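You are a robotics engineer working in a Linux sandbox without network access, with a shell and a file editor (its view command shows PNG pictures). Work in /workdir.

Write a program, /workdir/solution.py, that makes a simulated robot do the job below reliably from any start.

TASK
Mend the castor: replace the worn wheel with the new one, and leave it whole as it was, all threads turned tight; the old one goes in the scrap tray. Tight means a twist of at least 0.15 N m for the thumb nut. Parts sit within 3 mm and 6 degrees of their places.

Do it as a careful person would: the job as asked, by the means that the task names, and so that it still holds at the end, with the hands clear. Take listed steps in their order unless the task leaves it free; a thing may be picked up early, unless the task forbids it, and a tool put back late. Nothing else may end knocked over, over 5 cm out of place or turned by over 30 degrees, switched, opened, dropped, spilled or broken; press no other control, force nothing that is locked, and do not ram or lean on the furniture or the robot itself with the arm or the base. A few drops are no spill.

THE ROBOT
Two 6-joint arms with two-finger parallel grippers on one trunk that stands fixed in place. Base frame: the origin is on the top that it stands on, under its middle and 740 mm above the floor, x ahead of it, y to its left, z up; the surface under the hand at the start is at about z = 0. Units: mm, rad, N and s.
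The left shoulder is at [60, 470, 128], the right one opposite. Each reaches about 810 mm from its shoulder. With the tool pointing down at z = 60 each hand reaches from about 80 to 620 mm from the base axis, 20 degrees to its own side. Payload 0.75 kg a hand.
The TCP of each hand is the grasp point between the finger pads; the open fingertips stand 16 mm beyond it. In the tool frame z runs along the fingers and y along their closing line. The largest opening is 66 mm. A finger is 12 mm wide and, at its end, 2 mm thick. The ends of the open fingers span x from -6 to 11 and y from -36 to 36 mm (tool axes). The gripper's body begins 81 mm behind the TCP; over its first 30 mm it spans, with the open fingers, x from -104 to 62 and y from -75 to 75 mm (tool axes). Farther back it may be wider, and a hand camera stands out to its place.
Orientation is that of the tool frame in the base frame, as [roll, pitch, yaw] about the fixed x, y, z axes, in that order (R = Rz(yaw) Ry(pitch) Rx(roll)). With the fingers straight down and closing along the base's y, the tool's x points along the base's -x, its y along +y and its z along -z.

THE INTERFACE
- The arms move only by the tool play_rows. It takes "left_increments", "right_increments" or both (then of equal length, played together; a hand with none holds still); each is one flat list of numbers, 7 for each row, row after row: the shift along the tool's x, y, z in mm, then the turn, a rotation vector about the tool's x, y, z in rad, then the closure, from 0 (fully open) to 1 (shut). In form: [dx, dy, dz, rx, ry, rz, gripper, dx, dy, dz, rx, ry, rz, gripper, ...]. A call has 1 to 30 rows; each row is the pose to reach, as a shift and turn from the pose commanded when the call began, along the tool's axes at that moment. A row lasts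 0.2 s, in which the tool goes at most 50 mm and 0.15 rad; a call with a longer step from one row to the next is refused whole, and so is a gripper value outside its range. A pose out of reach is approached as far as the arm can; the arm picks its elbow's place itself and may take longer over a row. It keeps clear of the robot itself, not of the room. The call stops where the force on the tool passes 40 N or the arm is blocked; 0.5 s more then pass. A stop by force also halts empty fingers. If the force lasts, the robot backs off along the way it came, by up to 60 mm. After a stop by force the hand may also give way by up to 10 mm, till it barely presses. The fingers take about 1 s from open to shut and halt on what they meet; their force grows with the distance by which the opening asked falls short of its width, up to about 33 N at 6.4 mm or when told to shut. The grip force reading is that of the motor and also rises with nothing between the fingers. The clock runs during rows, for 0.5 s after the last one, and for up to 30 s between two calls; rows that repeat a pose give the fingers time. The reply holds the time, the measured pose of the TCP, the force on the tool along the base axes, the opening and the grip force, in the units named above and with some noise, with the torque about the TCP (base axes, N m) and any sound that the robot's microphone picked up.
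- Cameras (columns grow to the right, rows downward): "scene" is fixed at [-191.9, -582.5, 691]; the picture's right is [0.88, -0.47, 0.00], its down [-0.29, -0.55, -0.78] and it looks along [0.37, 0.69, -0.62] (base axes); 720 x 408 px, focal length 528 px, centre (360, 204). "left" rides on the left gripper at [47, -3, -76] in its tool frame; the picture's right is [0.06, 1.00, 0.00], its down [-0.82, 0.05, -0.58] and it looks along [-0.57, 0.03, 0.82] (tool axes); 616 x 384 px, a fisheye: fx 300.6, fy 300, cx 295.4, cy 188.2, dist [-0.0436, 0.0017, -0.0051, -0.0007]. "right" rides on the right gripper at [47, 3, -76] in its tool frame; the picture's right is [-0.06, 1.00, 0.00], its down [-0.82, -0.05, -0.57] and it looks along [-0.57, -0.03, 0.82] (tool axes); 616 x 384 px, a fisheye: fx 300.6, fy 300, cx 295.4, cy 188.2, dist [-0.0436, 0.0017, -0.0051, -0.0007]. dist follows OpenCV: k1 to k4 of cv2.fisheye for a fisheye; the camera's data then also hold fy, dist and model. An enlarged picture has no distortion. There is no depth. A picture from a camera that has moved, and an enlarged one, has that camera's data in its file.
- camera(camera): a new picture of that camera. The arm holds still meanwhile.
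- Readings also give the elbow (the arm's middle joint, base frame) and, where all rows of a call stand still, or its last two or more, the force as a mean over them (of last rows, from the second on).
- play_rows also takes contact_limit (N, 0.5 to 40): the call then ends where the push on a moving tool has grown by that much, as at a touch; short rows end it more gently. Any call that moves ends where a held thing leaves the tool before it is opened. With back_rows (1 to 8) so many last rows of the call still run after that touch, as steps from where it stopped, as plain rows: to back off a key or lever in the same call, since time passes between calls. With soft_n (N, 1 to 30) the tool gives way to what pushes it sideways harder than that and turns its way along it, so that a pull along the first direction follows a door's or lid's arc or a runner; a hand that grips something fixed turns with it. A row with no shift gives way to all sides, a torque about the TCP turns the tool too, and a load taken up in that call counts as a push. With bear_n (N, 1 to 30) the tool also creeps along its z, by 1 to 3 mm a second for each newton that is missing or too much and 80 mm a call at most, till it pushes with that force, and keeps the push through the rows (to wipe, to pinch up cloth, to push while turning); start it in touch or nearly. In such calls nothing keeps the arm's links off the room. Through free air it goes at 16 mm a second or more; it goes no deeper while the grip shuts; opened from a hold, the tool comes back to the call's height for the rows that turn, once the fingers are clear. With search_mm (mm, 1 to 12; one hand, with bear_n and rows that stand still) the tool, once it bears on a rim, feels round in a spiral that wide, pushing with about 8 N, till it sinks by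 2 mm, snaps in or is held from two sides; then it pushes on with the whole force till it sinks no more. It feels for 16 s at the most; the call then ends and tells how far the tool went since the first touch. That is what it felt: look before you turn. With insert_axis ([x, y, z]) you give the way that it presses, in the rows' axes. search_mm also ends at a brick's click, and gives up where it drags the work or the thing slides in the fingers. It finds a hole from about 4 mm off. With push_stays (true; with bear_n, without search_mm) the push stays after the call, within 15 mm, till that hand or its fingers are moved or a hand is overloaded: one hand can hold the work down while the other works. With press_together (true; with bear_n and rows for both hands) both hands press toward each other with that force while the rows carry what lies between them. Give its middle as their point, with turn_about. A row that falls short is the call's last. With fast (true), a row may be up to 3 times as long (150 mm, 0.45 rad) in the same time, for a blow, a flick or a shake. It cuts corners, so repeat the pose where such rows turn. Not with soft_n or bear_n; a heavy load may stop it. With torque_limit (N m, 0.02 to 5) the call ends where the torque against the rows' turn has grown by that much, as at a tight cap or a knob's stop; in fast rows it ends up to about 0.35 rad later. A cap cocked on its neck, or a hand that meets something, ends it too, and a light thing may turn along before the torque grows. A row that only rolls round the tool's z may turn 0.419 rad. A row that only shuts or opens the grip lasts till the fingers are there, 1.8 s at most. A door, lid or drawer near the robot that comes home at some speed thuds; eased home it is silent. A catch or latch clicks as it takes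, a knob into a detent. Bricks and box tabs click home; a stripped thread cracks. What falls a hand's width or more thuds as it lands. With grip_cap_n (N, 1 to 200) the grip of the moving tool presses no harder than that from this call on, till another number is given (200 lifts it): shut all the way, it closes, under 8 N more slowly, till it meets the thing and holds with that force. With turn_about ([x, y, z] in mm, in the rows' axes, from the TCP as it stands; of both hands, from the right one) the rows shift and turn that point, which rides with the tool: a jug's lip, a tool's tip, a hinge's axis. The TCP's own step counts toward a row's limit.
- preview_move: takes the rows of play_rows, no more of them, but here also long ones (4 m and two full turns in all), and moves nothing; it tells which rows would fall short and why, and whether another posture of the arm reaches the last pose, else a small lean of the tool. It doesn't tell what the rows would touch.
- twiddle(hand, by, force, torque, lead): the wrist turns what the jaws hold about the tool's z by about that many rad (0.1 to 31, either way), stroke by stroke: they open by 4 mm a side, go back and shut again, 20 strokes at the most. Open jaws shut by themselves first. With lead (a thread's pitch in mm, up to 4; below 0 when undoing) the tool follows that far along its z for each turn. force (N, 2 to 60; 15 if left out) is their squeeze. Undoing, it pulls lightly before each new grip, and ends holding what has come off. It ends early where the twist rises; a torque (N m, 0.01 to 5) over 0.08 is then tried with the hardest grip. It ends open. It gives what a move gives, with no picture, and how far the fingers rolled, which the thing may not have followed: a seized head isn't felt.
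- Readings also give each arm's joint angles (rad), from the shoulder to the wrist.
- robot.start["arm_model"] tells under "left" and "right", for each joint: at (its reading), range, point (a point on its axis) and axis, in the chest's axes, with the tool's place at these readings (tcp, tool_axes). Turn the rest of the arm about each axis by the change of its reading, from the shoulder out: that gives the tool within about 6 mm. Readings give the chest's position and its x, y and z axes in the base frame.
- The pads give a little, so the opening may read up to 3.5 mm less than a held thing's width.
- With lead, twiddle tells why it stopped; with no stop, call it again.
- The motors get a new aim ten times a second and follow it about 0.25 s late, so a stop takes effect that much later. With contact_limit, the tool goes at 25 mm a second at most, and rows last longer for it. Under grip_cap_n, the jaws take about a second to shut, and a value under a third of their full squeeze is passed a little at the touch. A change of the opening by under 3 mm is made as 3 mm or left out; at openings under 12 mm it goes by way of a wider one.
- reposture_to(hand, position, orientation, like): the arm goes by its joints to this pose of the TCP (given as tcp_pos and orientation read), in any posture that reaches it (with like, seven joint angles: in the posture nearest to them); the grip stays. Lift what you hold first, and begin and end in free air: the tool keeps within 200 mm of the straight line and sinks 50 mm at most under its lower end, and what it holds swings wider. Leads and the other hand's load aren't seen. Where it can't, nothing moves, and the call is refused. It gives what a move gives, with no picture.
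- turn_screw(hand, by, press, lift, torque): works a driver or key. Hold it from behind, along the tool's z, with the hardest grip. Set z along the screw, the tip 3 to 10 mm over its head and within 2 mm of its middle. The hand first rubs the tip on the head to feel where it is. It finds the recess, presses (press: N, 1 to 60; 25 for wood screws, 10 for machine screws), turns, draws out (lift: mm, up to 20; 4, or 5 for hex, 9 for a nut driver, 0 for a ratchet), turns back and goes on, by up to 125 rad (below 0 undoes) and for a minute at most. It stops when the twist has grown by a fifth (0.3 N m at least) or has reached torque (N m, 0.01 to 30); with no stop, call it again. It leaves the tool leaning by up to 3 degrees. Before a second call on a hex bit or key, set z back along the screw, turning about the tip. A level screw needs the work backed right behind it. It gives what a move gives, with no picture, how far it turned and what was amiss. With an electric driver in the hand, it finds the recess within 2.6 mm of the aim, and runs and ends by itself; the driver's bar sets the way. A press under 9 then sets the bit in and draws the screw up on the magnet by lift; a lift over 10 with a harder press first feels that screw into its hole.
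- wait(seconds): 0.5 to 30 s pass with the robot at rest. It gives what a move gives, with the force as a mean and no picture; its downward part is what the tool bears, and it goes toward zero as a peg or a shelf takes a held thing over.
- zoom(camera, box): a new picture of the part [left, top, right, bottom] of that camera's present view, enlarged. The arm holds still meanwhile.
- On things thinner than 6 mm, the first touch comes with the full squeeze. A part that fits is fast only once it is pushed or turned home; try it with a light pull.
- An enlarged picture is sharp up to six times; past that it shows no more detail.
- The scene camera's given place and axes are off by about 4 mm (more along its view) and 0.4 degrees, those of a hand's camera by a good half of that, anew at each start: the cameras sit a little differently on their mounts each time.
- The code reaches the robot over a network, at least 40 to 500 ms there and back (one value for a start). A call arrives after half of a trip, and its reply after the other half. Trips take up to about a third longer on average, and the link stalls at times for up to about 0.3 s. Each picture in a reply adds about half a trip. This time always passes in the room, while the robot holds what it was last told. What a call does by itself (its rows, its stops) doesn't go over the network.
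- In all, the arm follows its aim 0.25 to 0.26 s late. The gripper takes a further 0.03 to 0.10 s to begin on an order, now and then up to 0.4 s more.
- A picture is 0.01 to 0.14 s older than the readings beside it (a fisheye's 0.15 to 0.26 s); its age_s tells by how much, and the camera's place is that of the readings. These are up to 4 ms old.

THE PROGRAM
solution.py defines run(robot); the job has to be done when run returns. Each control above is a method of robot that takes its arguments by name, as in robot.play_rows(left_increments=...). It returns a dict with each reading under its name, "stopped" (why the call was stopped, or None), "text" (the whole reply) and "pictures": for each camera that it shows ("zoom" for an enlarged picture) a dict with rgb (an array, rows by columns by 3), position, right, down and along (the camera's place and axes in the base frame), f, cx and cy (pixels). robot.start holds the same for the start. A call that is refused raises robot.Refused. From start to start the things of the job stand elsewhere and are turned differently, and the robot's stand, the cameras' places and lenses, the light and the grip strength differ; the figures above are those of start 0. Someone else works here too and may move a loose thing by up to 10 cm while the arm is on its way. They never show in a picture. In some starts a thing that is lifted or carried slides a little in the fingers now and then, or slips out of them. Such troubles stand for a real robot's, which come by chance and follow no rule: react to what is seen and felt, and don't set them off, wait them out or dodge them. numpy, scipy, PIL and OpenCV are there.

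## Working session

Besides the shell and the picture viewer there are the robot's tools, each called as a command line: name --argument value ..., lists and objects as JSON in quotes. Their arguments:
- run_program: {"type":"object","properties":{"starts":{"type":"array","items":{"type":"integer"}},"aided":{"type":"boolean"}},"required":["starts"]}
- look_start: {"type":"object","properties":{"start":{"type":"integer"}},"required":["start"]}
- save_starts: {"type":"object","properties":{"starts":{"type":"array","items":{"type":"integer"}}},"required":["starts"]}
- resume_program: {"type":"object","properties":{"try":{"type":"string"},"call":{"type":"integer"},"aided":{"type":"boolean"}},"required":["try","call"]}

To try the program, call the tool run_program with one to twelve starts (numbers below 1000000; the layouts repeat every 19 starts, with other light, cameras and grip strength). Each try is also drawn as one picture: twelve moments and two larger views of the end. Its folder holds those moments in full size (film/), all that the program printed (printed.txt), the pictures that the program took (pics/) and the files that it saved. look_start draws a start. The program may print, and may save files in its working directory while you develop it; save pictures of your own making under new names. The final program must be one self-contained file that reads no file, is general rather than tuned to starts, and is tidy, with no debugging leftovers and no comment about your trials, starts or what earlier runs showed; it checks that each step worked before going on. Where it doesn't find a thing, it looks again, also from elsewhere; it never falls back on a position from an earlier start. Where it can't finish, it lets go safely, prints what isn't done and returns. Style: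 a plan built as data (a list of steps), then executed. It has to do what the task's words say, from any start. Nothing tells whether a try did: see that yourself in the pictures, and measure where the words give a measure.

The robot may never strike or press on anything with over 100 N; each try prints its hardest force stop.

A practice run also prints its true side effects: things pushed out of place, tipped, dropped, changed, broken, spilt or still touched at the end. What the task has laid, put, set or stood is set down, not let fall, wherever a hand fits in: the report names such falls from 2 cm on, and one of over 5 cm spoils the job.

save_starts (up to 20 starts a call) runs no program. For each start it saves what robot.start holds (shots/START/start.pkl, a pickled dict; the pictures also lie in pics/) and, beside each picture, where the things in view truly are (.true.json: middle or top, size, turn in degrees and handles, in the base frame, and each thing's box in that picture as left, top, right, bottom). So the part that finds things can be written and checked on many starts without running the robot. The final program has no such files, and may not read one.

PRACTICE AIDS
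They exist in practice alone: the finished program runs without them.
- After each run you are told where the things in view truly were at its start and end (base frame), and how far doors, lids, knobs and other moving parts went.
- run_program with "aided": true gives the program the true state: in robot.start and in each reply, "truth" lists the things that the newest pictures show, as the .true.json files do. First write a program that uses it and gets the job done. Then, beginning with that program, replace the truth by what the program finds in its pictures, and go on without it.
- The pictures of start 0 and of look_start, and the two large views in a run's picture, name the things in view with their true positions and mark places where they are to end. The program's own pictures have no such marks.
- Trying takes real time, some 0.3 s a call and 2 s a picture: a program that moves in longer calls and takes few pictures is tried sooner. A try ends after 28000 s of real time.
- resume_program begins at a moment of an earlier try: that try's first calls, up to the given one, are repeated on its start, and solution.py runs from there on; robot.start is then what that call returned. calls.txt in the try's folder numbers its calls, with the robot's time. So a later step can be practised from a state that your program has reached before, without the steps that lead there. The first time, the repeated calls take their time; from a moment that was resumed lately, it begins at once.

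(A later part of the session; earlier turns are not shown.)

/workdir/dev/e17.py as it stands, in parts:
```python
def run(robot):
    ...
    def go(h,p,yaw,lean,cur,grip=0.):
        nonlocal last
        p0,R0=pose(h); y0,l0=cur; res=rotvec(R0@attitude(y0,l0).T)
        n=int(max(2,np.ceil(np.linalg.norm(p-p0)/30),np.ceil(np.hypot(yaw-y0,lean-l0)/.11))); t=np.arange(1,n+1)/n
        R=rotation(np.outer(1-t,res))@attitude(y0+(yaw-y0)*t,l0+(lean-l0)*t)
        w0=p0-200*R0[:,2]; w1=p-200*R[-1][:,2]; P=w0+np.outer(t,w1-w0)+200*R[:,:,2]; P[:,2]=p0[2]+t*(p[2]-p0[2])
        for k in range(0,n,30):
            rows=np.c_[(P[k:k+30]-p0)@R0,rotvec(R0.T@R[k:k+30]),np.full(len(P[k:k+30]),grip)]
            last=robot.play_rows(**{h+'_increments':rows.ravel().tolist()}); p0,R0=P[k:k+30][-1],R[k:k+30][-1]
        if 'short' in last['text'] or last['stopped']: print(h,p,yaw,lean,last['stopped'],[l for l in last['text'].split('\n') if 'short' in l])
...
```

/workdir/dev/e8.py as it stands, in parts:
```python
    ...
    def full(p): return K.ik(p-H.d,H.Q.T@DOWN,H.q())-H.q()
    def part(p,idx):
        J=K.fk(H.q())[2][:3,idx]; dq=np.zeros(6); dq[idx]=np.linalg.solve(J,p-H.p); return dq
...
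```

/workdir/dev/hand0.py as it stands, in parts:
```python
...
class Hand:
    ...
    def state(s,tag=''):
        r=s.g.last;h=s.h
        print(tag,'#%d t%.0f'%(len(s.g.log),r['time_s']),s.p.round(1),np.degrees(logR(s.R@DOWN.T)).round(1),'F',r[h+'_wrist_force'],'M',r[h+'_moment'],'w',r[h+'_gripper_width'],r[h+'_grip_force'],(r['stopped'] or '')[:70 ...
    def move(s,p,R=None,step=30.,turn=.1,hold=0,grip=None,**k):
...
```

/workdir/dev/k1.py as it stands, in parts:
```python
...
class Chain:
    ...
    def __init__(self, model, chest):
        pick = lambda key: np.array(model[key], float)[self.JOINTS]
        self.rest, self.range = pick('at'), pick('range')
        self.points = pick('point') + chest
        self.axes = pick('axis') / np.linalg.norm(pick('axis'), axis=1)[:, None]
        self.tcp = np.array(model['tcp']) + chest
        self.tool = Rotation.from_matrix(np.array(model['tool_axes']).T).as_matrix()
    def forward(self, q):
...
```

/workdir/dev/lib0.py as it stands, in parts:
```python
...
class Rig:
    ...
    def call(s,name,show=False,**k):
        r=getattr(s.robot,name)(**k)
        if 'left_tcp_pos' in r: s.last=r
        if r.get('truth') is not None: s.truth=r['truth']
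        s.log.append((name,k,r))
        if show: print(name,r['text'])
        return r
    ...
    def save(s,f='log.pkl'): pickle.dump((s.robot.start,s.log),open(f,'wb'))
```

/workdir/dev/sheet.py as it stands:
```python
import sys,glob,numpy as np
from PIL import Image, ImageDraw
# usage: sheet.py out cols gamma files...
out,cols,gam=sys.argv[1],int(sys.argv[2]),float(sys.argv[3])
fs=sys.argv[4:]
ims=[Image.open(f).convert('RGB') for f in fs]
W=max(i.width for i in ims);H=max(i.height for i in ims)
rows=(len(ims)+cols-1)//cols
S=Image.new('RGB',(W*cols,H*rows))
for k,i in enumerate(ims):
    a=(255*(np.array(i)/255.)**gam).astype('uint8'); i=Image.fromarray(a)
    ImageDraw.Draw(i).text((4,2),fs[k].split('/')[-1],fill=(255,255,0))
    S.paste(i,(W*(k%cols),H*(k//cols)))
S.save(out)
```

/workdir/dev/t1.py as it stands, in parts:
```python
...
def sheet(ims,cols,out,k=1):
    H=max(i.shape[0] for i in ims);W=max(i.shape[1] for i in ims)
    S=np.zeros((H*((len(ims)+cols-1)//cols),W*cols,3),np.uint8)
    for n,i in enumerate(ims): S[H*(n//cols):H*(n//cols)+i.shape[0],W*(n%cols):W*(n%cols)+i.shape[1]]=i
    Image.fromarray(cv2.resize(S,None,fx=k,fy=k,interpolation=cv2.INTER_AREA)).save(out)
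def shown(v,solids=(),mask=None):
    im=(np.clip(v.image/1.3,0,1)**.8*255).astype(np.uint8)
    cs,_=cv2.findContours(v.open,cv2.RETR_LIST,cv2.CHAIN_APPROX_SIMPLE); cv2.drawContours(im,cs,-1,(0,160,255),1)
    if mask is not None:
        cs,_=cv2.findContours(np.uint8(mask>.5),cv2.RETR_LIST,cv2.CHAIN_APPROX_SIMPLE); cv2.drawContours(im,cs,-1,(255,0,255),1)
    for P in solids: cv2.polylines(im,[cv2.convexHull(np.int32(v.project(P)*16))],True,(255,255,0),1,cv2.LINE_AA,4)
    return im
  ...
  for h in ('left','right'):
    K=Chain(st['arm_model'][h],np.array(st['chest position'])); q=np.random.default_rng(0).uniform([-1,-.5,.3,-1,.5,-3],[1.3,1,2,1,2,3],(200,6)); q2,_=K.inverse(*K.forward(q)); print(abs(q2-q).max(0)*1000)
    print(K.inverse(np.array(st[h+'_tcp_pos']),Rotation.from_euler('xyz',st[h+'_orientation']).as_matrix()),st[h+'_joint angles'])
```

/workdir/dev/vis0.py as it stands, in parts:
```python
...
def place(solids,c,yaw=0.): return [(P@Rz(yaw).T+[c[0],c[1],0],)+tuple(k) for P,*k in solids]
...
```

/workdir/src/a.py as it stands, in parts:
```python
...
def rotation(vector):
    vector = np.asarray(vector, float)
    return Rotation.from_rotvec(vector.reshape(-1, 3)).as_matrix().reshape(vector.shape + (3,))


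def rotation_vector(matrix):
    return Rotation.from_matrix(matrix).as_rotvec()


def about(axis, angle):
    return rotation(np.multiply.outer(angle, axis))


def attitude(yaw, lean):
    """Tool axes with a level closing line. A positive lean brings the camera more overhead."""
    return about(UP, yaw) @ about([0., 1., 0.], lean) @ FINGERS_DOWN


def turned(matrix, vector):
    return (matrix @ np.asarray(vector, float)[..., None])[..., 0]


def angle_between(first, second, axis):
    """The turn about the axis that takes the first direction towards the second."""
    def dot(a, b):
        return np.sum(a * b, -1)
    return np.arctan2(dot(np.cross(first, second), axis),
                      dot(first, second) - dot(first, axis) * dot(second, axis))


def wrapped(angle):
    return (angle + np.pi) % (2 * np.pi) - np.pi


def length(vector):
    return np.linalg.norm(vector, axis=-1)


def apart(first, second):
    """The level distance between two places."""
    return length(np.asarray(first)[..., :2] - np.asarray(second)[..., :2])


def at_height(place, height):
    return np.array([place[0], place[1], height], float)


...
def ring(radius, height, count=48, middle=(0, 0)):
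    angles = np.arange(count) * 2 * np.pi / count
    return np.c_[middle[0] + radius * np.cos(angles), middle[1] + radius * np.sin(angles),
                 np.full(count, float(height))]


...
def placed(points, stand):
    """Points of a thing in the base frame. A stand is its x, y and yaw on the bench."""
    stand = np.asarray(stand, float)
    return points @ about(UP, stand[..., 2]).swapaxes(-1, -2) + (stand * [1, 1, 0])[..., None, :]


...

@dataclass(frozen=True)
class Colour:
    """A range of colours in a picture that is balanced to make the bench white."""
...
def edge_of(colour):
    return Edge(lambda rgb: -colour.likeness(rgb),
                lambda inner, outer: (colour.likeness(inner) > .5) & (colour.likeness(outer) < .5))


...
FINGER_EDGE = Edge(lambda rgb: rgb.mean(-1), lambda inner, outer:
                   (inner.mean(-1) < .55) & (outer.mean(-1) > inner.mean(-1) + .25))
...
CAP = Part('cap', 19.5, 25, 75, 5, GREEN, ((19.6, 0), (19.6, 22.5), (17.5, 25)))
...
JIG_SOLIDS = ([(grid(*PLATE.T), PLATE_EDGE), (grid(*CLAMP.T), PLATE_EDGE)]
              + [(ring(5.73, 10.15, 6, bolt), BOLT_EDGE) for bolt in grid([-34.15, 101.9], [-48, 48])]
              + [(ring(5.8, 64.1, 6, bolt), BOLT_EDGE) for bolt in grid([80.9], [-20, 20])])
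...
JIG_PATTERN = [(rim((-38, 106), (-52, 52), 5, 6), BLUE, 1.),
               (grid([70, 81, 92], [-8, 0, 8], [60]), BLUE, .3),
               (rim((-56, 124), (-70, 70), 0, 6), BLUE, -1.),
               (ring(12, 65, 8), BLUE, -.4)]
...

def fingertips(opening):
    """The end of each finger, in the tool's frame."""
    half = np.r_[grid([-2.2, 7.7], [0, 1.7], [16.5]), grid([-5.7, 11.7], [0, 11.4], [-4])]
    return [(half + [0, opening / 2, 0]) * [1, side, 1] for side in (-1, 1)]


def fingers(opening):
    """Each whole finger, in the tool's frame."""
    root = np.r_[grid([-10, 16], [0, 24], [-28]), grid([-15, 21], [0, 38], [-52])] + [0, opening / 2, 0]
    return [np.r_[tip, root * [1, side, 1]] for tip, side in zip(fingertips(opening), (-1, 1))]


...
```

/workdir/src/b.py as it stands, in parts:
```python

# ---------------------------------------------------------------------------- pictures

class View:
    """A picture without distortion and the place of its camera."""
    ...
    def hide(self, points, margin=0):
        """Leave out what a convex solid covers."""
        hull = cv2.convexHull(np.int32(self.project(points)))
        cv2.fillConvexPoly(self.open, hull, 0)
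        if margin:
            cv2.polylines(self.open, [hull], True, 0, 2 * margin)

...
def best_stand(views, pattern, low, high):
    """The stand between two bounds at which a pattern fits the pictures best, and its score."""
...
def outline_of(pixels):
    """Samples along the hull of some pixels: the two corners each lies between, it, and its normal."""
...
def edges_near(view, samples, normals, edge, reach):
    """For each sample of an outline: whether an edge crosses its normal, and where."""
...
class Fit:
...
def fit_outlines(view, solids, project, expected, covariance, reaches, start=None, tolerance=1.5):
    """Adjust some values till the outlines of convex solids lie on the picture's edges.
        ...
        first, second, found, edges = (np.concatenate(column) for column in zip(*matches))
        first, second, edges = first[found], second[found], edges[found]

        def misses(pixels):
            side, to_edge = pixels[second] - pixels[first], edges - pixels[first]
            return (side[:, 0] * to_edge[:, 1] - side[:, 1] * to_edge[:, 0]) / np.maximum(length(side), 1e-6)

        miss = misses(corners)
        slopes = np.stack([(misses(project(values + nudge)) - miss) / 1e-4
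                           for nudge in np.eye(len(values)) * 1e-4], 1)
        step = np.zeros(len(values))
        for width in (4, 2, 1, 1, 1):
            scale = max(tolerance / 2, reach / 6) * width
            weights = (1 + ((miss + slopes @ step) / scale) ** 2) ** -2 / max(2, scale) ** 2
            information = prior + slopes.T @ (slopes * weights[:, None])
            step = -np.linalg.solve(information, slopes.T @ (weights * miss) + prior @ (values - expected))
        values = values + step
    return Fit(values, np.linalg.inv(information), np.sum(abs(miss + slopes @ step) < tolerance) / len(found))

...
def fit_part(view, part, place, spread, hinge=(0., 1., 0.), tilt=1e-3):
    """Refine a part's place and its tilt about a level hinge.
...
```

```bash
cd /workdir; cat > src/c.py <<'E'


# ---------------------------------------------------------------------------- the arms

class Setback(Exception):
    """A step went wrong, in a way after which it may be tried again."""


class Chain:
    """The kinematics of an arm with a shoulder, an elbow and a wrist of three joints."""

    JOINTS = [0, 1, 3, 4, 5, 6]
    INWARD_SWING = 1.34      # the shoulder turns no farther towards the trunk

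    def __init__(self, model, chest):
        self.rest, self.range, self.points, axes = (
            np.array(model[key], float)[self.JOINTS] for key in ('at', 'range', 'point', 'axis'))
        self.range[0, 1] = self.INWARD_SWING
        self.points += chest
        self.axes = axes / length(axes)[:, None]
        self.tcp = np.array(model['tcp']) + chest
        self.tool = Rotation.from_matrix(np.array(model['tool_axes']).T).as_matrix()
        self.shoulder, elbow, wrist = self.points[[1, 2, 4]]
        self.upper_arm, self.forearm = elbow - self.shoulder, wrist - elbow
        self.wrist = self.tool.T @ (wrist - self.tcp)
        self.span = length(self.upper_arm) + length(self.forearm)

    def forward(self, joints):
        """The TCP and the tool's axes."""
        axes, shift = np.eye(3), np.zeros(3)
        for axis, point, angle in zip(self.axes, self.points, np.moveaxis(joints - self.rest, -1, 0)):
            pivot = axes @ point + shift
            axes = axes @ about(axis, angle)
            shift = pivot - axes @ point
        return axes @ self.tcp + shift, axes @ self.tool

    def inverse(self, tcp, axes):
        """The joints with the elbow up, and how much of the arm's span is left over."""
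        swing, pitch, _, twist, bend, roll = self.axes
        reach = tcp + axes @ self.wrist - self.shoulder
        upper, fore = length(self.upper_arm), length(self.forearm)
        base = angle_between(self.upper_arm + self.forearm, reach, swing)
        elbow = (np.arccos(np.clip((length(reach) ** 2 - upper ** 2 - fore ** 2) / (2 * upper * fore), -1, 1))
                 - angle_between(self.upper_arm, self.forearm, pitch))
        shoulder = angle_between(self.upper_arm + about(pitch, elbow) @ self.forearm,
                                 turned(about(swing, -base), reach), pitch)
        hand = about(pitch, -shoulder - elbow) @ about(swing, -base) @ axes @ self.tool.T
        bent = np.arccos(np.clip(hand @ roll @ twist, -1, 1)) - angle_between(twist, roll, bend)
        twisted = angle_between(about(bend, bent) @ roll, hand @ roll, twist)
        rolled = angle_between(bend, about(bend, -bent) @ about(twist, -twisted) @ hand @ bend, roll)
        joints = np.stack([base, shoulder, elbow, twisted, bent, rolled], -1)
        return wrapped(joints + self.rest), self.span - length(reach)


class Link:
    """The calls to the robot, its newest readings and the sounds that it has heard."""

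    def __init__(self, robot):
        self.robot = robot
        self.readings = robot.start
        self.sounds = []

    def call(self, name, **arguments):
        reply = getattr(self.robot, name)(**arguments)
        if 'left_tcp_pos' in reply:
            self.readings = reply
        self.sounds += [line for line in reply['text'].splitlines() if line.startswith('heard')]
        return reply

    def heard(self, sound):
        return any(sound in line for line in self.sounds)


def eased(steps):
    """Shares of a way that begins and ends gently and nowhere goes faster than that many steps would."""
    count = int(np.ceil(steps)) + 2
    speeds = np.minimum(np.minimum(np.arange(1, count + 1), np.arange(count, 0, -1)), 2)
    return np.cumsum(speeds) / speeds.sum()


class Arm:
    """An arm with its hand and camera. A pose is the pinch point and the tool's axes.

    The readings are off by the joints' offsets, the camera's turn and shift on its mount, and the
    shift of the jig from where the scene camera saw it. Pictures of the jig tell these errors.
    """

    ERRORS = np.r_[.03, .02, .03, .06, .05, .07, [.007] * 3, [2.5] * 3, 20, 20, 4]
    DRIFT = np.r_[[.0004] * 3, [.001] * 3, [0] * 6, [.3] * 3]
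    FRICTION = np.array([.001, .009, .003, .001, .001, .001])   # how far each joint trails its aim
    ROW_TURN = .135
    NEAR_VIEW = [150, 0, 450, 300]
    WIDE_VIEW = [100, 0, 500, 320]

    def __init__(self, link, side):
        self.link, self.side = link, side
        start = link.robot.start
        self.chain = Chain(start['arm_model'][side], np.array(start['chest position']))
        self.errors = np.zeros(len(self.ERRORS))
        self.covariance = np.diag(self.ERRORS ** 2)
        self.aim = self.joints
        self.closure = 0.
        self.held = None         # the part in the fingers
        self.hold = None         # its place from the pinch point, in the tool's axes
        self.lean = 0.           # the lean at which it is level

    # ---- readings

    def read(self, name):
        return np.array(self.link.readings[f'{self.side}_{name}'], float)

    @property
    def read_pose(self):
        return self.read('tcp_pos'), Rotation.from_euler('xyz', self.read('orientation')).as_matrix()

    @property
    def joints(self):
        return self.chain.inverse(*self.read_pose)[0]

    @property
    def opening(self):
        return float(self.read('gripper_width'))

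    @property
    def pose(self):
        return self.pose_at(self.joints, self.errors)

    @property
    def load(self):
        """The place of the part in the fingers."""
        point, axes = self.pose
        return point + axes @ self.hold

    def pose_at(self, joints, errors):
        tcp, axes = self.chain.forward(joints + errors[:6])
        return tcp + axes @ PINCH + errors[12:], axes

    def solve(self, point, axes):
        """The joint readings for a pose, and by about how many mm it is within reach."""
        joints, spare = self.chain.inverse(point - self.errors[12:] - axes @ PINCH, axes)
        joints = wrapped(joints - self.errors[:6])
        play = np.minimum(joints - self.chain.range[:, 0], self.chain.range[:, 1] - joints)
        return joints, np.minimum(spare - 10, (play * [400, 200, 200, 100, 100, 100]).min(-1) - 5)

    def grips(self, part):
        return abs(self.opening - (2 * part.radius - .6)) < 2.6

    # ---- moves

    def play(self, rows, **options):
        """Play rows of shifts and turns. Returns whether the robot stopped them."""
        rows = np.c_[rows, np.full(len(rows), self.closure)]
        reply = self.link.call('play_rows', **{f'{self.side}_increments': rows.ravel().tolist()}, **options)
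        tcp, axes = self.chain.forward(self.aim)
        self.aim = self.chain.inverse(tcp + axes @ rows[-1, :3], axes @ rotation(rows[-1, 3:6]))[0]
        stopped = bool(reply['stopped']) or 'out of reach' in reply['text']
        if stopped or 'bear_n' in options:
            self.aim = self.joints
        if self.held and not self.grips(self.held):
            part, self.held = self.held, None
            raise Setback(f'the {part.name} is no longer in the fingers')
        if stopped and not options:
            raise Setback(f'the {self.side} hand was stopped on its way')
        return stopped

    def follow(self, path, touching=False, **options):
        """Go along a path of joint readings. In touch with something, the arm keeps its push."""
        passed = self.joints
        lead = np.clip(self.aim - passed, -self.FRICTION, self.FRICTION)
        aims = []
        for joints in path:
            moved = abs(joints - passed) > .0006
            lead = np.where(moved, np.sign(joints - passed) * self.FRICTION, lead)
            passed = np.where(moved, joints, passed)
            aims.append(joints + lead)
        for some in np.array_split(np.array(aims), (len(aims) - 1) // 22 + 1):
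            tcp, axes = self.chain.forward(self.aim)
            tcps, turns = self.chain.forward(some)
            if self.play(np.c_[(tcps - tcp) @ axes, rotation_vector(axes.T @ turns)], **options):
                return True
        if not touching:
            self.aim = self.joints + np.clip(self.aim - self.joints, -self.FRICTION, self.FRICTION)
        return False

    def line(self, start, end, step):
        """The joint readings along the straight way between two poses."""
        turn = rotation_vector(end[1] @ start[1].T)
        steps = max(length(end[0] - start[0]) / step, length(turn) / self.ROW_TURN * 2)
        shares = eased(steps) if steps > 1 else np.ones(1)
        return self.solve(start[0] + np.outer(shares, end[0] - start[0]),
                          rotation(np.outer(shares, turn)) @ start[1])[0]

    def route(self, point, axes, height, step):
        """The joint readings along a way that rises to a height, crosses there and comes down."""
        here, own_axes = self.pose
        begin, end = (at_height(place, max(place[2], height)) for place in (here, point))
        first, last = self.solve(begin, own_axes)[0], self.solve(end, axes)[0]
        points, turns = self.pose_at(first + np.outer(np.linspace(0, 1, 21), last - first), self.errors)
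        pace = np.maximum(length(np.diff(points, axis=0)) / step,
                          length(rotation_vector(turns[1:] @ turns[:-1].swapaxes(1, 2))) / self.ROW_TURN)
        shares = eased(20 * pace.max())
        points, turns = self.pose_at(first + np.outer(shares, last - first), self.errors)
        points[:, 2] = begin[2] + shares * (end[2] - begin[2])
        return np.r_[self.line((here, own_axes), (begin, own_axes), step), self.solve(points, turns)[0],
                     self.line((end, axes), (point, axes), step)]

    def glide(self, point, axes=None, step=10., **options):
        here = self.pose
        return self.follow(self.line(here, (point, here[1] if axes is None else axes), step), **options)

    def settle(self, point, axes, step=10., within=.8):
        """Go to a pose in free air and work off what the joints' friction leaves of the way."""
        for attempt in range(5):
            here, own_axes = self.pose
            if (apart(here, point) < within and abs(here[2] - point[2]) < 1.5 * within
                    and length(rotation_vector(axes @ own_axes.T)) < .012):
                return
            if attempt and length(here - point) > 8:
                raise Setback(f'the {self.side} hand does not get to its place')
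            self.glide(point, axes, step)

    def twist(self, start, end, yaws, lean, step=1., **options):
        """Turn about the upright through the pinch point, from one yaw to the other."""
        turn = yaws[1] - yaws[0]
        if lean == 0:
            shares = eased(abs(turn) / (.4 * step))
            return self.play(np.outer(shares, [0, 0, start[2] - end[2], 0, 0, -turn]), **options)
        shares = eased(abs(turn) / (self.ROW_TURN * step))
        path, _ = self.solve(start + np.outer(shares, end - start), attitude(yaws[0] + shares * turn, lean))
        return self.follow(path, touching=self.closure == 1, **options)

    def feel_in(self):
        """Bear down lightly and feel round for the way in."""
        self.play(np.zeros((5, 6)), bear_n=4, search_mm=4, insert_axis=(-self.pose[1][2]).tolist())

    def shut(self):
        self.closure = 1.
        self.play(np.zeros((1, 6)))

    def open(self, opening):
        """Stop pushing, then open the fingers."""
        self.held = None
        if abs(self.aim - self.joints).max() > 1.2 * self.FRICTION.max():
            self.follow([self.joints], touching=True)
        self.closure = max(0., 1 - opening / WIDEST)
        self.play(np.zeros((1, 6)))

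    # ---- the camera

    def picture(self, box):
        """A picture, and a function that gives its camera's place and axes for some errors."""
        view = View(self.link.call('zoom', camera=self.side, box=box)['pictures']['zoom'])
        joints, (tcp, axes) = self.joints, self.read_pose
        offset, turn = axes.T @ (view.position - tcp) - PINCH, axes.T @ view.axes

        def camera(errors):
            point, axes = self.pose_at(joints, errors)
            return point + axes @ (offset + errors[9:12]), axes @ rotation(errors[6:9]) @ turn

        view.position, view.axes = camera(self.errors)
        return view, camera

    def look(self, box=NEAR_VIEW, jig=None, search=False):
        """A picture with the fingers left out. With the jig's stand, the errors are fitted to it first."""
        view, camera = self.picture(box)
        if jig is not None:
            self.align(view, camera, jig, search)
            view.position, view.axes = camera(self.errors)
        point, axes = self.pose
        for finger in fingers(self.opening):
            view.hide(point + (finger - PINCH) @ axes.T, margin=3)
        return view

    def align(self, view, camera, jig, search):
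        """Fit the errors to the outlines of the jig and of the fingertips."""
        joints = self.joints
        corners = placed(np.concatenate([points for points, _ in JIG_SOLIDS]), jig)
        tips = [] if self.held else fingertips(self.opening)

        def project(errors):
            point, axes = self.pose_at(joints, errors)
            points = np.concatenate([corners] + [point + (tip - PINCH) @ axes.T for tip in tips])
            return view.project(points, *camera(errors))

        covariance = self.covariance + np.diag(self.DRIFT ** 2)
        start, reaches = self.errors, (10, 5, 3)
        if search:
            stand, score = best_stand([view], JIG_PATTERN, jig - [84, 84, .26], jig + [84, 84, .26])
            if score < .5:
                raise Setback(f'the {self.side} camera does not show the jig')
            plate = JIG_SOLIDS[0][0]
            miss = (view.project(placed(plate, stand)) - view.project(placed(plate, jig))).ravel()
            slopes = derivatives(lambda errors: project(errors)[:len(plate)].ravel(), self.errors)
            start = start + covariance @ slopes.T @ np.linalg.solve(
                slopes @ covariance @ slopes.T + 100 * np.eye(len(miss)), miss)
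            reaches = (30, 20, 12, 6, 3)
        fit = fit_outlines(view, JIG_SOLIDS + [(tip, FINGER_EDGE) for tip in tips], project,
                           self.errors, covariance, reaches, start)
        if fit.support > .12:
            self.errors, self.covariance = fit.values, fit.covariance
        elif search:
            raise Setback(f'the jig is not clear in the {self.side} camera')
E
python3 - <<'E'
import re
p='/workdir/src/b.py'; s=open(p).read()
s=s.replace('''        slopes = np.stack([(misses(project(values + nudge)) - miss) / 1e-4
                           for nudge in np.eye(len(values)) * 1e-4], 1)
''','''        slopes = derivatives(lambda nudged: misses(project(nudged)), values)
''')
s=s.replace('''@dataclass
class Fit:''','''def derivatives(function, values):
    base = function(values)
    return np.stack([(function(values + nudge) - base) / 1e-4 for nudge in np.eye(len(values)) * 1e-4], 1)


@dataclass
class Fit:''')
open(p,'w').write(s)
p='/workdir/src/a.py'; s=open(p).read()
s=s.replace('''def fingertips(opening):''','''WIDEST = 66.
PINCH = np.array([1.5, 0., 11.])     # where the fingers take a part, in the tool's frame


def fingertips(opening):''')
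open(p,'w').write(s)
E
cat > dev/t2.py <<'E'
import sys; sys.path.insert(0,'dev')
from t1 import *
class R: pass
for run in ('021_start1','021_start5'):
    model,c,data=pickle.load(open(f'runs/{run}/data.pkl','rb')); ims=[]
    for h in ('left','right'):
        D=[d for d in data if d[0]==h]; r=R(); r.start=dict(D[0][1],arm_model=model); r.start['chest position']=[0,0,128.]
        L=Link(r); A=Arm(L,h); jig=np.array([c[0]+15,c[1]-20,.02])
        for n,(_,rd,pic) in enumerate(D):
            L.readings=rd; r.zoom=lambda **k:dict(text='',pictures={'zoom':pic}); before=A.pose[0]; t=time.time()
            orig=fit_outlines; out=[]
            def spy(*a,**k):
                f=orig(*a,**k); out.append(f); return f
            Arm.align.__globals__['fit_outlines']=spy
            v=A.look(jig=jig,search=n==0); Arm.align.__globals__['fit_outlines']=orig
            print(h,n,'moved',A.pose[0]-before,'sup %.2f'%out[0].support,np.degrees(A.errors[:9]),A.errors[9:],'%.1fs'%(time.time()-t))
            p,ax=A.pose; cap=fit_part(v,CAP,at_height(jig,75),(3,3,3)); print('     cap',cap.values[:3]-at_height(jig,75),'%.2f'%cap.support)
            if n in (0,1,4): ims.append(shown(v,[placed(P,jig) for P,_ in JIG_SOLIDS]+[p+(t-PINCH)@ax.T for t in fingertips(A.opening)]+[CAP.outline+cap.values[:3]]))
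    sheet(ims,3,f'v/{run}.png')
E
python3 dev/t2.py
```

```text
left 0 moved [ 16.1  -23.87  -8.51] sup 0.75 [-0.12  0.42  0.03 -4.2  -0.74  3.33  0.16 -0.05 -0.13] [  1.15  -1.16   2.03   0.38 -25.84  -0.14] 0.1s
     cap [-1.78 -0.36  3.81] 1.00
left 1 moved [-0.71 -0.27  0.14] sup 0.66 [-1.21  0.9  -0.87 -4.12  0.23  2.66  0.4  -0.2  -0.02] [  1.36  -0.69   2.13  -8.44 -27.61  -0.99] 0.0s
     cap [-2.01 -0.1   1.37] 0.97
left 2 moved [ 1.04 -0.2  -0.1 ] sup 0.70 [-0.82  0.72 -0.64 -4.27 -0.02  3.    0.35 -0.1   0.01] [  1.23  -0.74   2.05  -4.96 -27.36  -1.17] 0.0s
     cap [-1.94 -0.18  0.48] 0.94
left 3 moved [ 0.18 -0.13 -0.43] sup 0.61 [-0.69  0.89 -1.21 -4.41  0.43  3.19  0.4   0.    0.05] [  1.1   -0.63   1.95  -4.54 -26.5   -3.1 ] 0.0s
     cap [-1.85 -0.54  0.2 ] 0.94
left 4 moved [-0.1  -0.38 -0.05] sup 0.67 [-0.68  0.71 -0.83 -4.28  0.12  3.07  0.3  -0.11  0.01] [  1.26  -0.84   2.02  -3.96 -27.07  -2.66] 0.0s
     cap [-1.66  0.14  2.28] 0.95
left 5 moved [-0.28 -0.03  0.19] sup 0.69 [-0.51  0.76 -0.92 -4.2   0.03  3.24  0.21 -0.07 -0.  ] [  1.19  -1.01   1.98  -2.83 -26.02  -2.55] 0.0s
     cap [-2.04 -0.82  0.2 ] 0.93
left 6 moved [ 0.75  0.6  -0.27] sup 0.52 [-0.48  0.8  -0.73 -4.26 -0.18  3.28  0.22 -0.06  0.02] [  1.19  -0.99   1.9   -2.11 -25.64  -1.52] 0.0s
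     cap [-1.8  -0.78  0.95] 0.89
left 7 moved [-0.3  -0.32  0.03] sup 0.51 [-0.36  0.84 -0.78 -4.19 -0.26  3.39  0.17 -0.05 -0.  ] [  1.17  -1.09   1.92  -1.48 -25.16  -1.59] 0.0s
     cap [-1.7  -1.17  0.49] 0.88
left 8 moved [0.14 0.05 0.44] sup 0.71 [-0.36  0.69 -0.74 -4.2  -0.19  3.46  0.17 -0.05 -0.  ] [  1.18  -1.1    1.88  -1.25 -25.6   -2.16] 0.0s
     cap [-1.96  0.02  1.85] 0.93
left 9 moved [ 0.07  0.13 -0.06] sup 0.58 [-0.31  0.7  -0.73 -4.23 -0.21  3.45  0.16 -0.04 -0.01] [  1.17  -1.11   1.88  -0.91 -25.36  -2.02] 0.0s
     cap [-1.8   0.06  1.66] 0.98
left 10 moved [ 0.67  0.75 -1.02] sup 0.44 [-0.05  0.45 -0.33 -4.36 -0.26  3.73  0.29  0.06  0.03] [  1.05  -0.88   1.72   1.45 -25.99  -2.42] 0.0s
     cap [-0.86  0.04 -2.89] 0.70
left 11 moved [ 0.08 -0.46  0.34] sup 0.42 [ 0.04  0.43 -0.34 -4.33 -0.3   3.79  0.31  0.06  0.03] [  1.06  -0.86   1.71   2.06 -26.    -2.26] 0.0s
     cap [-0.32 -0.3  -2.83] 0.59
left 12 moved [-0.54  0.12 -0.15] sup 0.46 [-0.03  0.41 -0.28 -4.25 -0.41  3.61  0.25  0.06 -0.01] [  1.06  -1.02   1.71   1.35 -25.92  -2.14] 0.0s
     cap [ 0.06  1.15 -0.4 ] 0.36
left 13 moved [0.52 0.07 0.05] sup 0.49 [-0.14  0.37 -0.28 -4.27 -0.49  3.54  0.19  0.06 -0.03] [  1.05  -1.12   1.69   1.06 -25.98  -2.31] 0.0s
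     cap [-0.86  0.34 -2.68] 0.70
left 14 moved [ 0.06  0.24 -0.01] sup 0.44 [-0.15  0.35 -0.26 -4.28 -0.5   3.53  0.18  0.06 -0.03] [  1.05  -1.13   1.68   1.07 -25.83  -2.38] 0.0s
     cap [-0.54  0.25 -3.03] 0.73
left 15 moved [-0.11  0.33  0.01] sup 0.44 [-0.08  0.34 -0.25 -4.27 -0.48  3.6   0.19  0.07 -0.02] [  1.03  -1.1    1.67   1.44 -25.48  -2.33] 0.0s
     cap [-1.05  0.08 -2.35] 0.75
right 0 moved [  9.47 -14.18   0.96] sup 0.77 [-0.51 -0.1  -0.08  0.15 -1.13 -1.   -0.11  0.02 -0.01] [  2.73   0.05   0.74   4.62 -17.68  -0.48] 0.1s
     cap [-0.97  0.58  1.37] 0.73
right 1 moved [-0.69 -0.24  0.32] sup 0.67 [-0.32 -0.28  0.39  0.1  -1.27 -0.83 -0.27  0.04 -0.07] [  2.73  -0.28   0.7    5.78 -16.99   0.67] 0.0s
     cap [-1.96  0.42  1.97] 0.93
right 2 moved [-0.08 -0.5  -0.49] sup 0.66 [ 0.12  0.11 -0.26  0.07 -1.21 -0.37 -0.23  0.03 -0.05] [  2.76  -0.19   0.7    8.83 -19.83   0.71] 0.0s
     cap [-1.58  0.1   1.6 ] 1.00
right 3 moved [ 0.22 -0.09  0.25] sup 0.54 [ 0.11  0.32 -0.35  0.23 -1.29 -0.46 -0.19 -0.12 -0.02] [  2.98  -0.09   0.76   9.29 -20.73   2.15] 0.0s
     cap [-2.2   1.    2.07] 0.83
right 4 moved [ 0.23 -0.   -0.23] sup 0.53 [ 0.18  0.29 -0.31  0.29 -1.29 -0.42 -0.18 -0.15  0.01] [  3.01  -0.03   0.86  10.34 -20.74   1.78] 0.0s
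     cap [-2.3   1.15  2.6 ] 0.85
right 5 moved [0.14 0.3  0.04] sup 0.59 [ 0.26  0.25 -0.24  0.34 -1.42 -0.29 -0.18 -0.16 -0.02] [  3.05  -0.05   0.89  11.34 -20.77   1.81] 0.0s
     cap [-2.21  0.95  2.29] 0.91
right 6 moved [ 0.78 -0.97 -0.17] sup 0.45 [ 0.77  0.28  0.05  0.36 -1.86  0.07 -0.15 -0.19 -0.01] [  3.11   0.03   0.88  16.16 -22.4    3.28] 0.0s
     cap [-1.61  0.38  1.87] 1.00
right 7 moved [-0.55 -0.05  0.21] sup 0.64 [ 0.59  0.31  0.13  0.35 -1.87 -0.11 -0.13 -0.1   0.  ] [  3.01   0.06   0.8   14.04 -22.02   4.11] 0.0s
     cap [-1.36 -0.01  2.08] 1.00
right 8 moved [ 0.24  0.59 -0.04] sup 0.60 [ 0.75  0.33  0.12  0.35 -1.96  0.05 -0.18 -0.08 -0.02] [  2.97  -0.02   0.78  15.61 -21.96   4.27] 0.0s
     cap [-2.04  0.65  1.47] 0.78
right 9 moved [-0.22 -0.22 -0.03] sup 0.68 [ 0.74  0.34  0.11  0.37 -1.91  0.06 -0.19 -0.07 -0.01] [  2.98  -0.03   0.74  15.41 -22.08   4.18] 0.0s
     cap [-1.91  0.25  1.57] 0.97
right 10 moved [ 0.16 -0.44 -0.33] sup 0.44 [ 0.72  0.22  0.24  0.3  -1.87  0.08 -0.22  0.   -0.04] [  2.89  -0.09   0.63  15.4  -21.61   3.69] 0.0s
     cap [-0.9   0.18 -2.79] 0.90
right 11 moved [ 0.1  -0.18 -0.07] sup 0.37 [ 0.73  0.21  0.25  0.32 -1.87  0.12 -0.21 -0.01 -0.05] [  2.91  -0.09   0.62  15.65 -21.79   3.57] 0.0s
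     cap [-0.85 -0.16 -2.68] 0.72
right 12 moved [-0.03 -0.16 -0.06] sup 0.33 [ 0.75  0.2   0.26  0.35 -1.86  0.17 -0.22 -0.02 -0.06] [  2.93  -0.11   0.62  15.94 -21.94   3.53] 0.0s
     cap [-0.97  0.34 -2.57] 0.68
right 13 moved [-0.1   0.1  -0.04] sup 0.44 [ 0.79  0.15  0.31  0.38 -1.92  0.18 -0.2  -0.02 -0.05] [  2.94  -0.06   0.62  16.21 -21.97   3.34] 0.0s
     cap [-0.65  0.15 -2.74] 0.88
right 14 moved [ 0.35 -0.28 -0.08] sup 0.29 [ 0.82  0.14  0.33  0.36 -1.92  0.23 -0.21 -0.03 -0.05] [  2.95  -0.08   0.6   16.69 -22.19   3.37] 0.0s
     cap [-1.15  0.43 -3.14] 0.72
right 15 moved [-0.28 -0.2  -0.14] sup 0.40 [ 0.8   0.12  0.34  0.39 -1.91  0.21 -0.19 -0.03 -0.04] [  2.96  -0.04   0.6   16.45 -22.28   3.12] 0.0s
     cap [-0.69  0.2  -2.84] 0.72
left 0 moved [ 14.11 -18.59  -0.06] sup 0.68 [-0.64  0.24 -0.15  0.45 -0.01  1.93  0.26 -0.1  -0.13] [ -1.71  -2.07   2.93  11.05 -17.54   0.2 ] 0.1s
     cap [-1.66 -0.14  4.5 ] 1.00
left 1 moved [ 0.22 -0.29  0.57] sup 0.64 [-0.69 -0.15  0.16  0.5   0.07  1.9   0.21 -0.15 -0.16] [ -1.63  -2.2    3.09  11.55 -19.58  -0.53] 0.0s
     cap [-1.55 -0.36  2.69] 1.00
left 2 moved [-0.04 -0.5  -0.14] sup 0.39 [-1.23 -0.11 -0.13  0.38  0.48  1.5   0.21 -0.06 -0.16] [ -1.76  -2.2    3.05   7.82 -20.44  -1.66] 0.0s
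     cap [-1.17 -0.22  1.97] 1.00
left 3 moved [ 0.11  0.13 -0.05] sup 0.39 [-1.3  -0.09 -0.08  0.41  0.48  1.4   0.22 -0.1  -0.17] [ -1.7   -2.2    3.06   7.59 -20.54  -1.35] 0.0s
     cap [-0.86 -0.19  2.05] 1.00
left 4 moved [-0.06  0.06  0.18] sup 0.58 [-1.39 -0.13 -0.03  0.41  0.5   1.31  0.22 -0.09 -0.18] [ -1.71  -2.23   3.09   7.08 -20.82  -1.24] 0.0s
     cap [-0.9   0.04  2.57] 1.00
left 5 moved [-0.1  -0.35 -0.02] sup 0.36 [-1.03 -0.23  0.08  0.43  0.3   1.63  0.21 -0.05 -0.19] [ -1.76  -2.26   3.06   9.28 -20.81  -1.48] 0.0s
     cap [-0.81 -0.44  2.82] 1.00
left 6 moved [-0.29  0.41 -0.33] sup 0.56 [-1.13 -0.09 -0.05  0.39  0.36  1.53  0.19 -0.01 -0.2 ] [ -1.8   -2.3    2.99   8.09 -20.12  -1.43] 0.0s
     cap [-1.45 -0.16  1.82] 1.00
left 7 moved [ 0.2  -0.07  0.09] sup 0.47 [-1.16 -0.05 -0.09  0.36  0.39  1.51  0.21 -0.   -0.2 ] [ -1.8   -2.28   2.96   7.97 -20.12  -1.24] 0.0s
     cap [-1.24 -0.53  2.06] 1.00
left 8 moved [ 0.18 -0.01 -0.02] sup 0.38 [-1.17 -0.04 -0.08  0.35  0.37  1.48  0.21  0.   -0.21] [ -1.8   -2.28   2.96   8.04 -20.15  -1.14] 0.0s
     cap [-1.   -0.13  2.53] 1.00
left 9 moved [0.03 0.15 0.15] sup 0.56 [-1.2  -0.1  -0.08  0.34  0.4   1.49  0.21 -0.   -0.2 ] [ -1.79  -2.3    2.94   7.93 -20.17  -1.4 ] 0.0s
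     cap [-1.44 -0.1   2.12] 1.00
left 10 moved [ 0.7   0.21 -0.29] sup 0.44 [-1.11 -0.13 -0.07  0.31  0.47  1.64  0.28  0.03 -0.17] [ -1.81  -2.17   2.88   9.04 -20.09  -1.83] 0.0s
     cap [-0.97  0.28 -1.91] 0.72
left 11 moved [ 0.16 -0.1  -0.08] sup 0.38 [-1.1  -0.15 -0.05  0.33  0.44  1.65  0.27  0.02 -0.17] [ -1.79  -2.18   2.9    9.34 -20.15  -1.95] 0.0s
     cap [-1.22  0.83 -1.5 ] 0.76
left 12 moved [ 0.06  0.41 -0.24] sup 0.39 [-1.12 -0.16 -0.02  0.31  0.47  1.64  0.25  0.01 -0.18] [ -1.78  -2.21   2.9    9.32 -20.01  -2.08] 0.0s
     cap [-0.94  1.01 -1.04] 0.64
left 13 moved [ 0.07  0.04 -0.13] sup 0.38 [-1.12 -0.16 -0.02  0.31  0.46  1.64  0.25  0.01 -0.18] [ -1.78  -2.21   2.9    9.35 -20.01  -2.19] 0.0s
     cap [-1.06  1.23 -1.16] 0.67
left 14 moved [-0.36 -0.07  0.18] sup 0.43 [-1.16 -0.16 -0.04  0.37  0.43  1.57  0.22  0.   -0.19] [ -1.76  -2.27   2.92   8.99 -19.85  -2.08] 0.0s
     cap [-1.26  1.11 -1.18] 0.79
left 15 moved [-0.21  0.12 -0.02] sup 0.45 [-1.15 -0.18 -0.01  0.41  0.41  1.54  0.21 -0.   -0.2 ] [ -1.75  -2.29   2.92   8.96 -19.75  -2.03] 0.0s
     cap [-1.14  0.7  -1.37] 0.77
right 0 moved [ 10.18 -16.5    7.75] sup 0.58 [-1.06 -0.38 -0.13  1.34 -0.11  3.34 -0.01 -0.1   0.07] [ -0.78  -1.31  -1.26   3.71 -16.91   0.45] 0.1s
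     cap [-0.51  0.25  4.19] 1.00
right 1 moved [-0.41  0.37  0.02] sup 0.52 [-0.57 -0.34 -0.59  1.27 -0.15  3.9  -0.02 -0.13  0.06] [ -0.76  -1.32  -1.25   7.46 -18.07  -1.34] 0.0s
     cap [-0.7   0.41  2.4 ] 1.00
right 2 moved [ 0.13 -0.78 -0.42] sup 0.56 [ 0.04 -0.64  0.22  1.23 -0.88  4.07 -0.06 -0.16  0.05] [ -0.64  -1.36  -1.3   13.29 -19.19  -0.27] 0.0s
     cap [-0.79  0.34  1.16] 1.00
right 3 moved [ 0.44 -0.31  0.28] sup 0.46 [ 0.42 -0.51  0.3   1.33 -1.36  4.27  0.01 -0.27  0.04] [ -0.53  -1.22  -1.28  17.04 -21.04   1.28] 0.0s
     cap [-0.85  0.09  1.43] 1.00
right 4 moved [-0.17  0.08 -0.14] sup 0.59 [ 0.59 -0.46  0.31  1.34 -1.49  4.37  0.01 -0.25  0.05] [ -0.53  -1.25  -1.27  18.35 -21.49   1.63] 0.0s
     cap [-0.73  0.06  3.49] 1.00
right 5 moved [-0.28  0.11 -0.16] sup 0.45 [ 0.58 -0.46  0.28  1.35 -1.43  4.33  0.   -0.25  0.06] [ -0.49  -1.26  -1.29  18.1  -21.27   1.36] 0.0s
     cap [-0.82  0.33  0.88] 1.00
right 6 moved [ 0.38 -0.03  0.05] sup 0.56 [ 0.59 -0.45  0.25  1.34 -1.43  4.37 -0.02 -0.28  0.05] [ -0.44  -1.29  -1.3   18.51 -21.39   1.37] 0.0s
     cap [-0.89  0.13  1.96] 1.00
right 7 moved [-0.14  0.19  0.13] sup 0.56 [ 0.74 -0.42  0.21  1.34 -1.52  4.51 -0.02 -0.26  0.03] [ -0.47  -1.3   -1.32  19.69 -21.7    1.46] 0.0s
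     cap [-0.86  0.24  2.41] 1.00
right 8 moved [-0.1  -0.27 -0.21] sup 0.58 [ 0.91 -0.29  0.06  1.31 -1.58  4.69 -0.02 -0.24  0.03] [ -0.49  -1.33  -1.33  20.96 -22.64   1.77] 0.0s
     cap [-0.95  0.2   2.62] 1.00
right 9 moved [ 0.26 -0.2   0.31] sup 0.41 [ 0.99 -0.22  0.05  1.32 -1.69  4.72 -0.01 -0.25  0.03] [ -0.48  -1.31  -1.33  21.87 -23.28   2.67] 0.0s
     cap [-0.74  0.3   0.78] 1.00
right 10 moved [-0.61 -0.79 -0.24] sup 0.31 [ 0.59 -0.31  0.15  1.32 -1.37  4.35 -0.1  -0.2   0.07] [ -0.5   -1.41  -1.35  18.62 -21.91   2.5 ] 0.0s
     cap [-0.79  0.12 -2.93] 0.84
right 11 moved [ 0.15 -0.46 -0.25] sup 0.33 [ 0.47 -0.29  0.12  1.3  -1.34  4.21 -0.03 -0.22  0.13] [ -0.44  -1.25  -1.35  17.72 -22.18   2.21] 0.0s
     cap [-0.83 -0.04 -2.58] 0.85
right 12 moved [-0.6   0.17  0.13] sup 0.38 [ 0.58 -0.37  0.17  1.37 -1.39  4.28 -0.05 -0.23  0.12] [ -0.46  -1.28  -1.3   18.26 -22.22   1.93] 0.0s
     cap [-0.84  0.29 -2.77] 0.90
right 13 moved [ 0.13 -0.44 -0.22] sup 0.34 [ 0.57 -0.4   0.2   1.38 -1.39  4.26 -0.03 -0.25  0.13] [ -0.43  -1.22  -1.26  18.4  -22.5    1.61] 0.0s
     cap [-1.11  0.44 -2.79] 0.69
right 14 moved [ 0.52 -0.03 -0.13] sup 0.32 [ 0.57 -0.42  0.22  1.32 -1.45  4.26 -0.02 -0.24  0.14] [ -0.44  -1.19  -1.25  18.66 -22.58   1.44] 0.0s
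     cap [-0.82 -0.32 -2.4 ] 0.91
right 15 moved [-0.42  0.21  0.22] sup 0.41 [ 0.61 -0.42  0.19  1.37 -1.48  4.3  -0.04 -0.24  0.12] [ -0.46  -1.23  -1.22  18.72 -22.72   1.47] 0.0s
     cap [-0.84  0.02 -2.81] 0.91
```

View /workdir/v/021_start1.png

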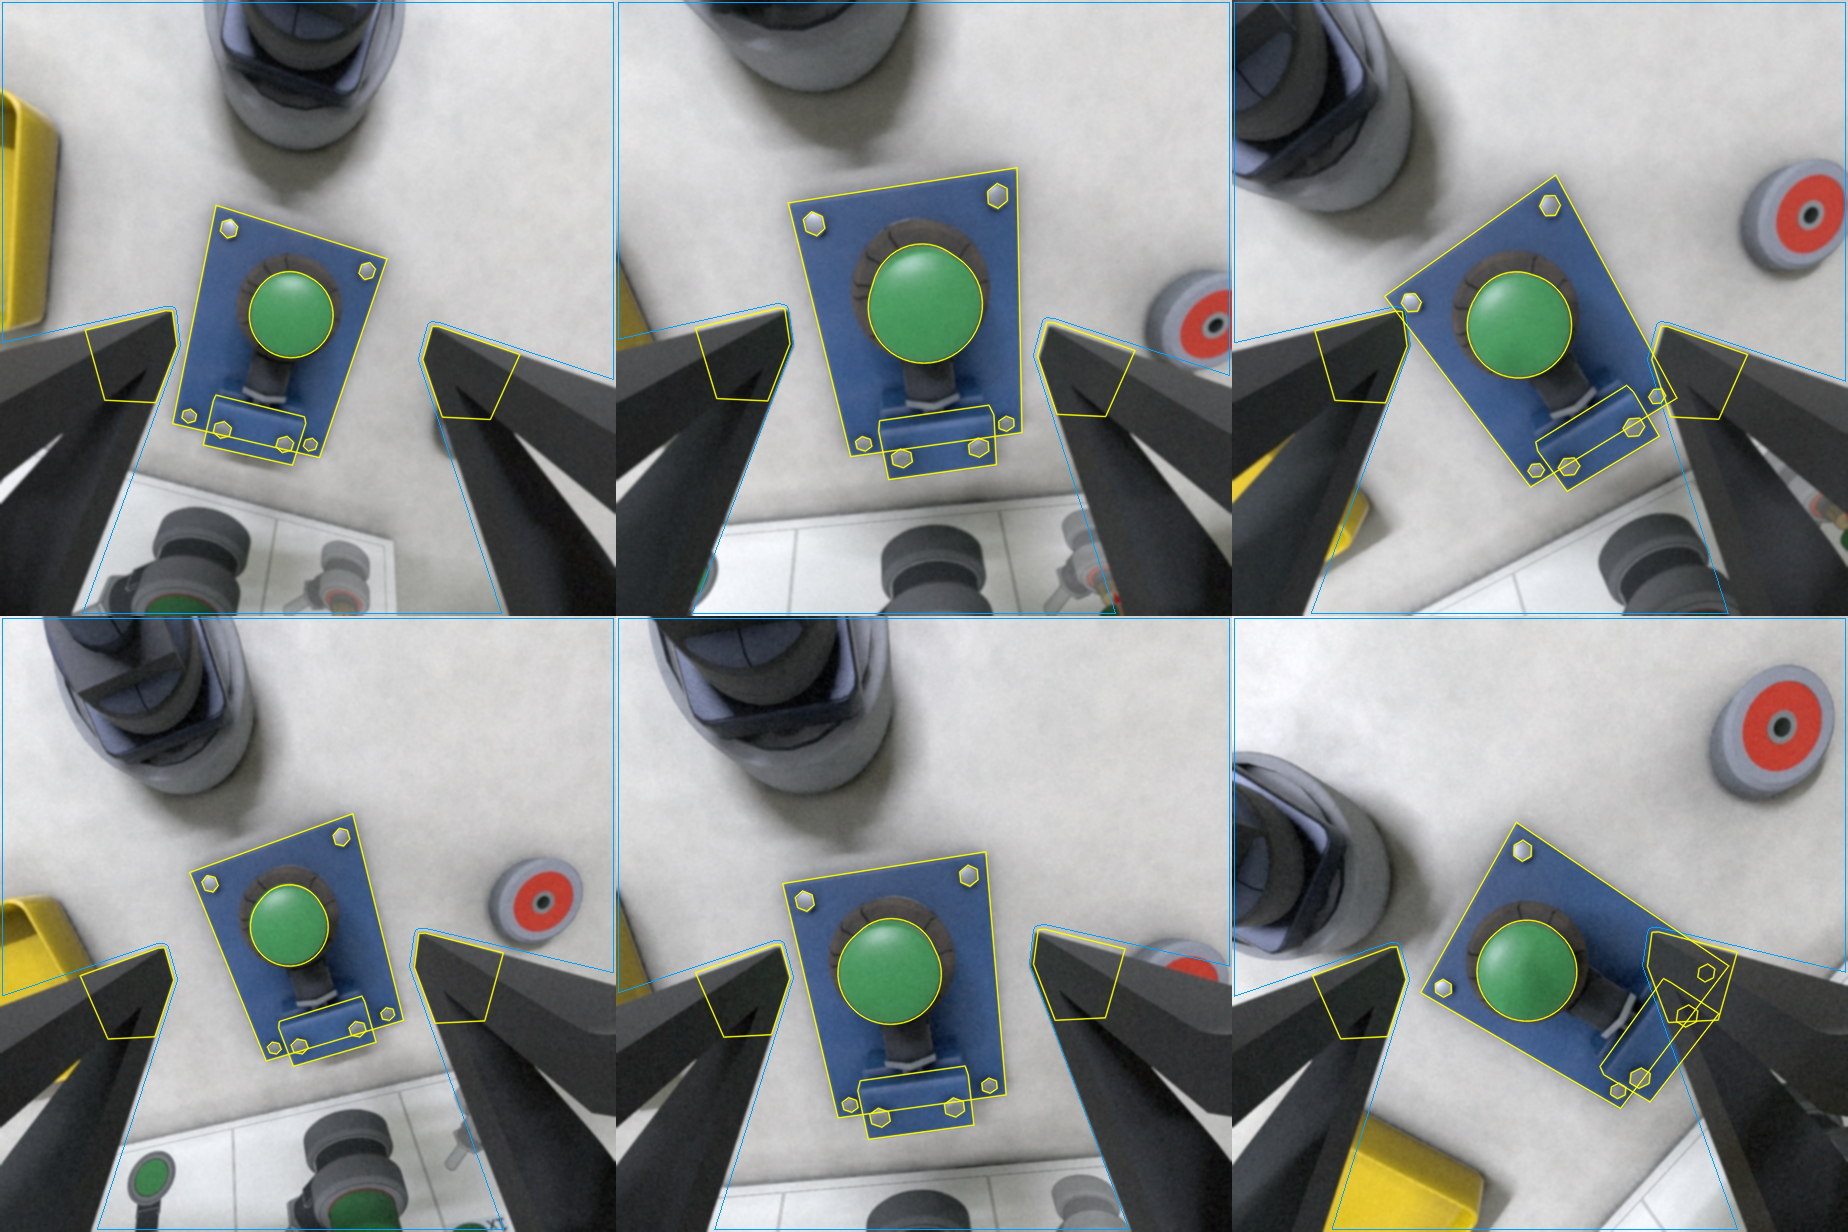

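```bash
cd /workdir; cat > dev/t3.py <<'E'
import sys; sys.path.insert(0,'dev')
from t1 import *
from scipy.optimize import least_squares
class R: pass
V=[]
for ri,run in enumerate(('021_start1','021_start5')):
    model,c,data=pickle.load(open(f'runs/{run}/data.pkl','rb'))
    for h in ('left','right'):
        D=[d for d in data if d[0]==h]; r=R(); r.start=dict(D[0][1],arm_model=model); r.start['chest position']=[0,0,128.]
        L=Link(r); A=Arm(L,h); jig=np.array([c[0],c[1],0.])
        for rep in range(2):
          for n,(_,rd,pic) in enumerate(D):
            L.readings=rd; r.zoom=lambda **k:dict(text='',pictures={'zoom':pic})
            v=A.look(jig=jig,search=n==0 and rep==0)
            if rep: V.append((ri*2+(h=='right'),v,jig))
def prof(x): return np.concatenate([ring(r,z) for r,z in ((x[0],0),(x[1],x[2]),(x[3],x[4]),(x[5],25))])
x=np.r_[19.6,19.6,20,18.5,23,15,np.zeros(8)]; x0=x.copy()
for it in range(5):
    M=[]
    for k,v,jig in V:
        px=v.project(prof(x)+at_height(jig[:2]+x[6+2*k:][:2],75)); a,b,s,n=outline_of(px); ok,e=edges_near(v,s,n,edge_of(GREEN),8 if it<2 else 4); M.append((a[ok],b[ok],e[ok]))
    def res(x):
        out=[(x-x0)[:6]*.3]
        for (k,v,jig),(a,b,e) in zip(V,M):
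            px=v.project(prof(x)+at_height(jig[:2]+x[6+2*k:][:2],75)); sd=px[b]-px[a]; t=e-px[a]; out.append((sd[:,0]*t[:,1]-sd[:,1]*t[:,0])/length(sd))
        return np.concatenate(out)
    r=least_squares(res,x,loss='soft_l1'); x=r.x
print(x,np.median(abs(r.fun)))
E
python3 dev/t3.py; python3 dev/sheet.py v/a.png 3 0.7 runs/019_start3/pics/*zoom.png runs/020_start3/pics/51*zoom.png; python3 - <<'E'
from PIL import Image
i=Image.open('/workdir/v/a.png'); i.resize((i.width*55//100,i.height*55//100),Image.LANCZOS).save('/workdir/v/a.png')
E
```

```text
[20.51 20.33 19.25 18.86 20.68 15.   -0.86  0.14 -0.99 -0.03 -0.94  0.13 -1.   -0.06] 0.5183246474804547
```

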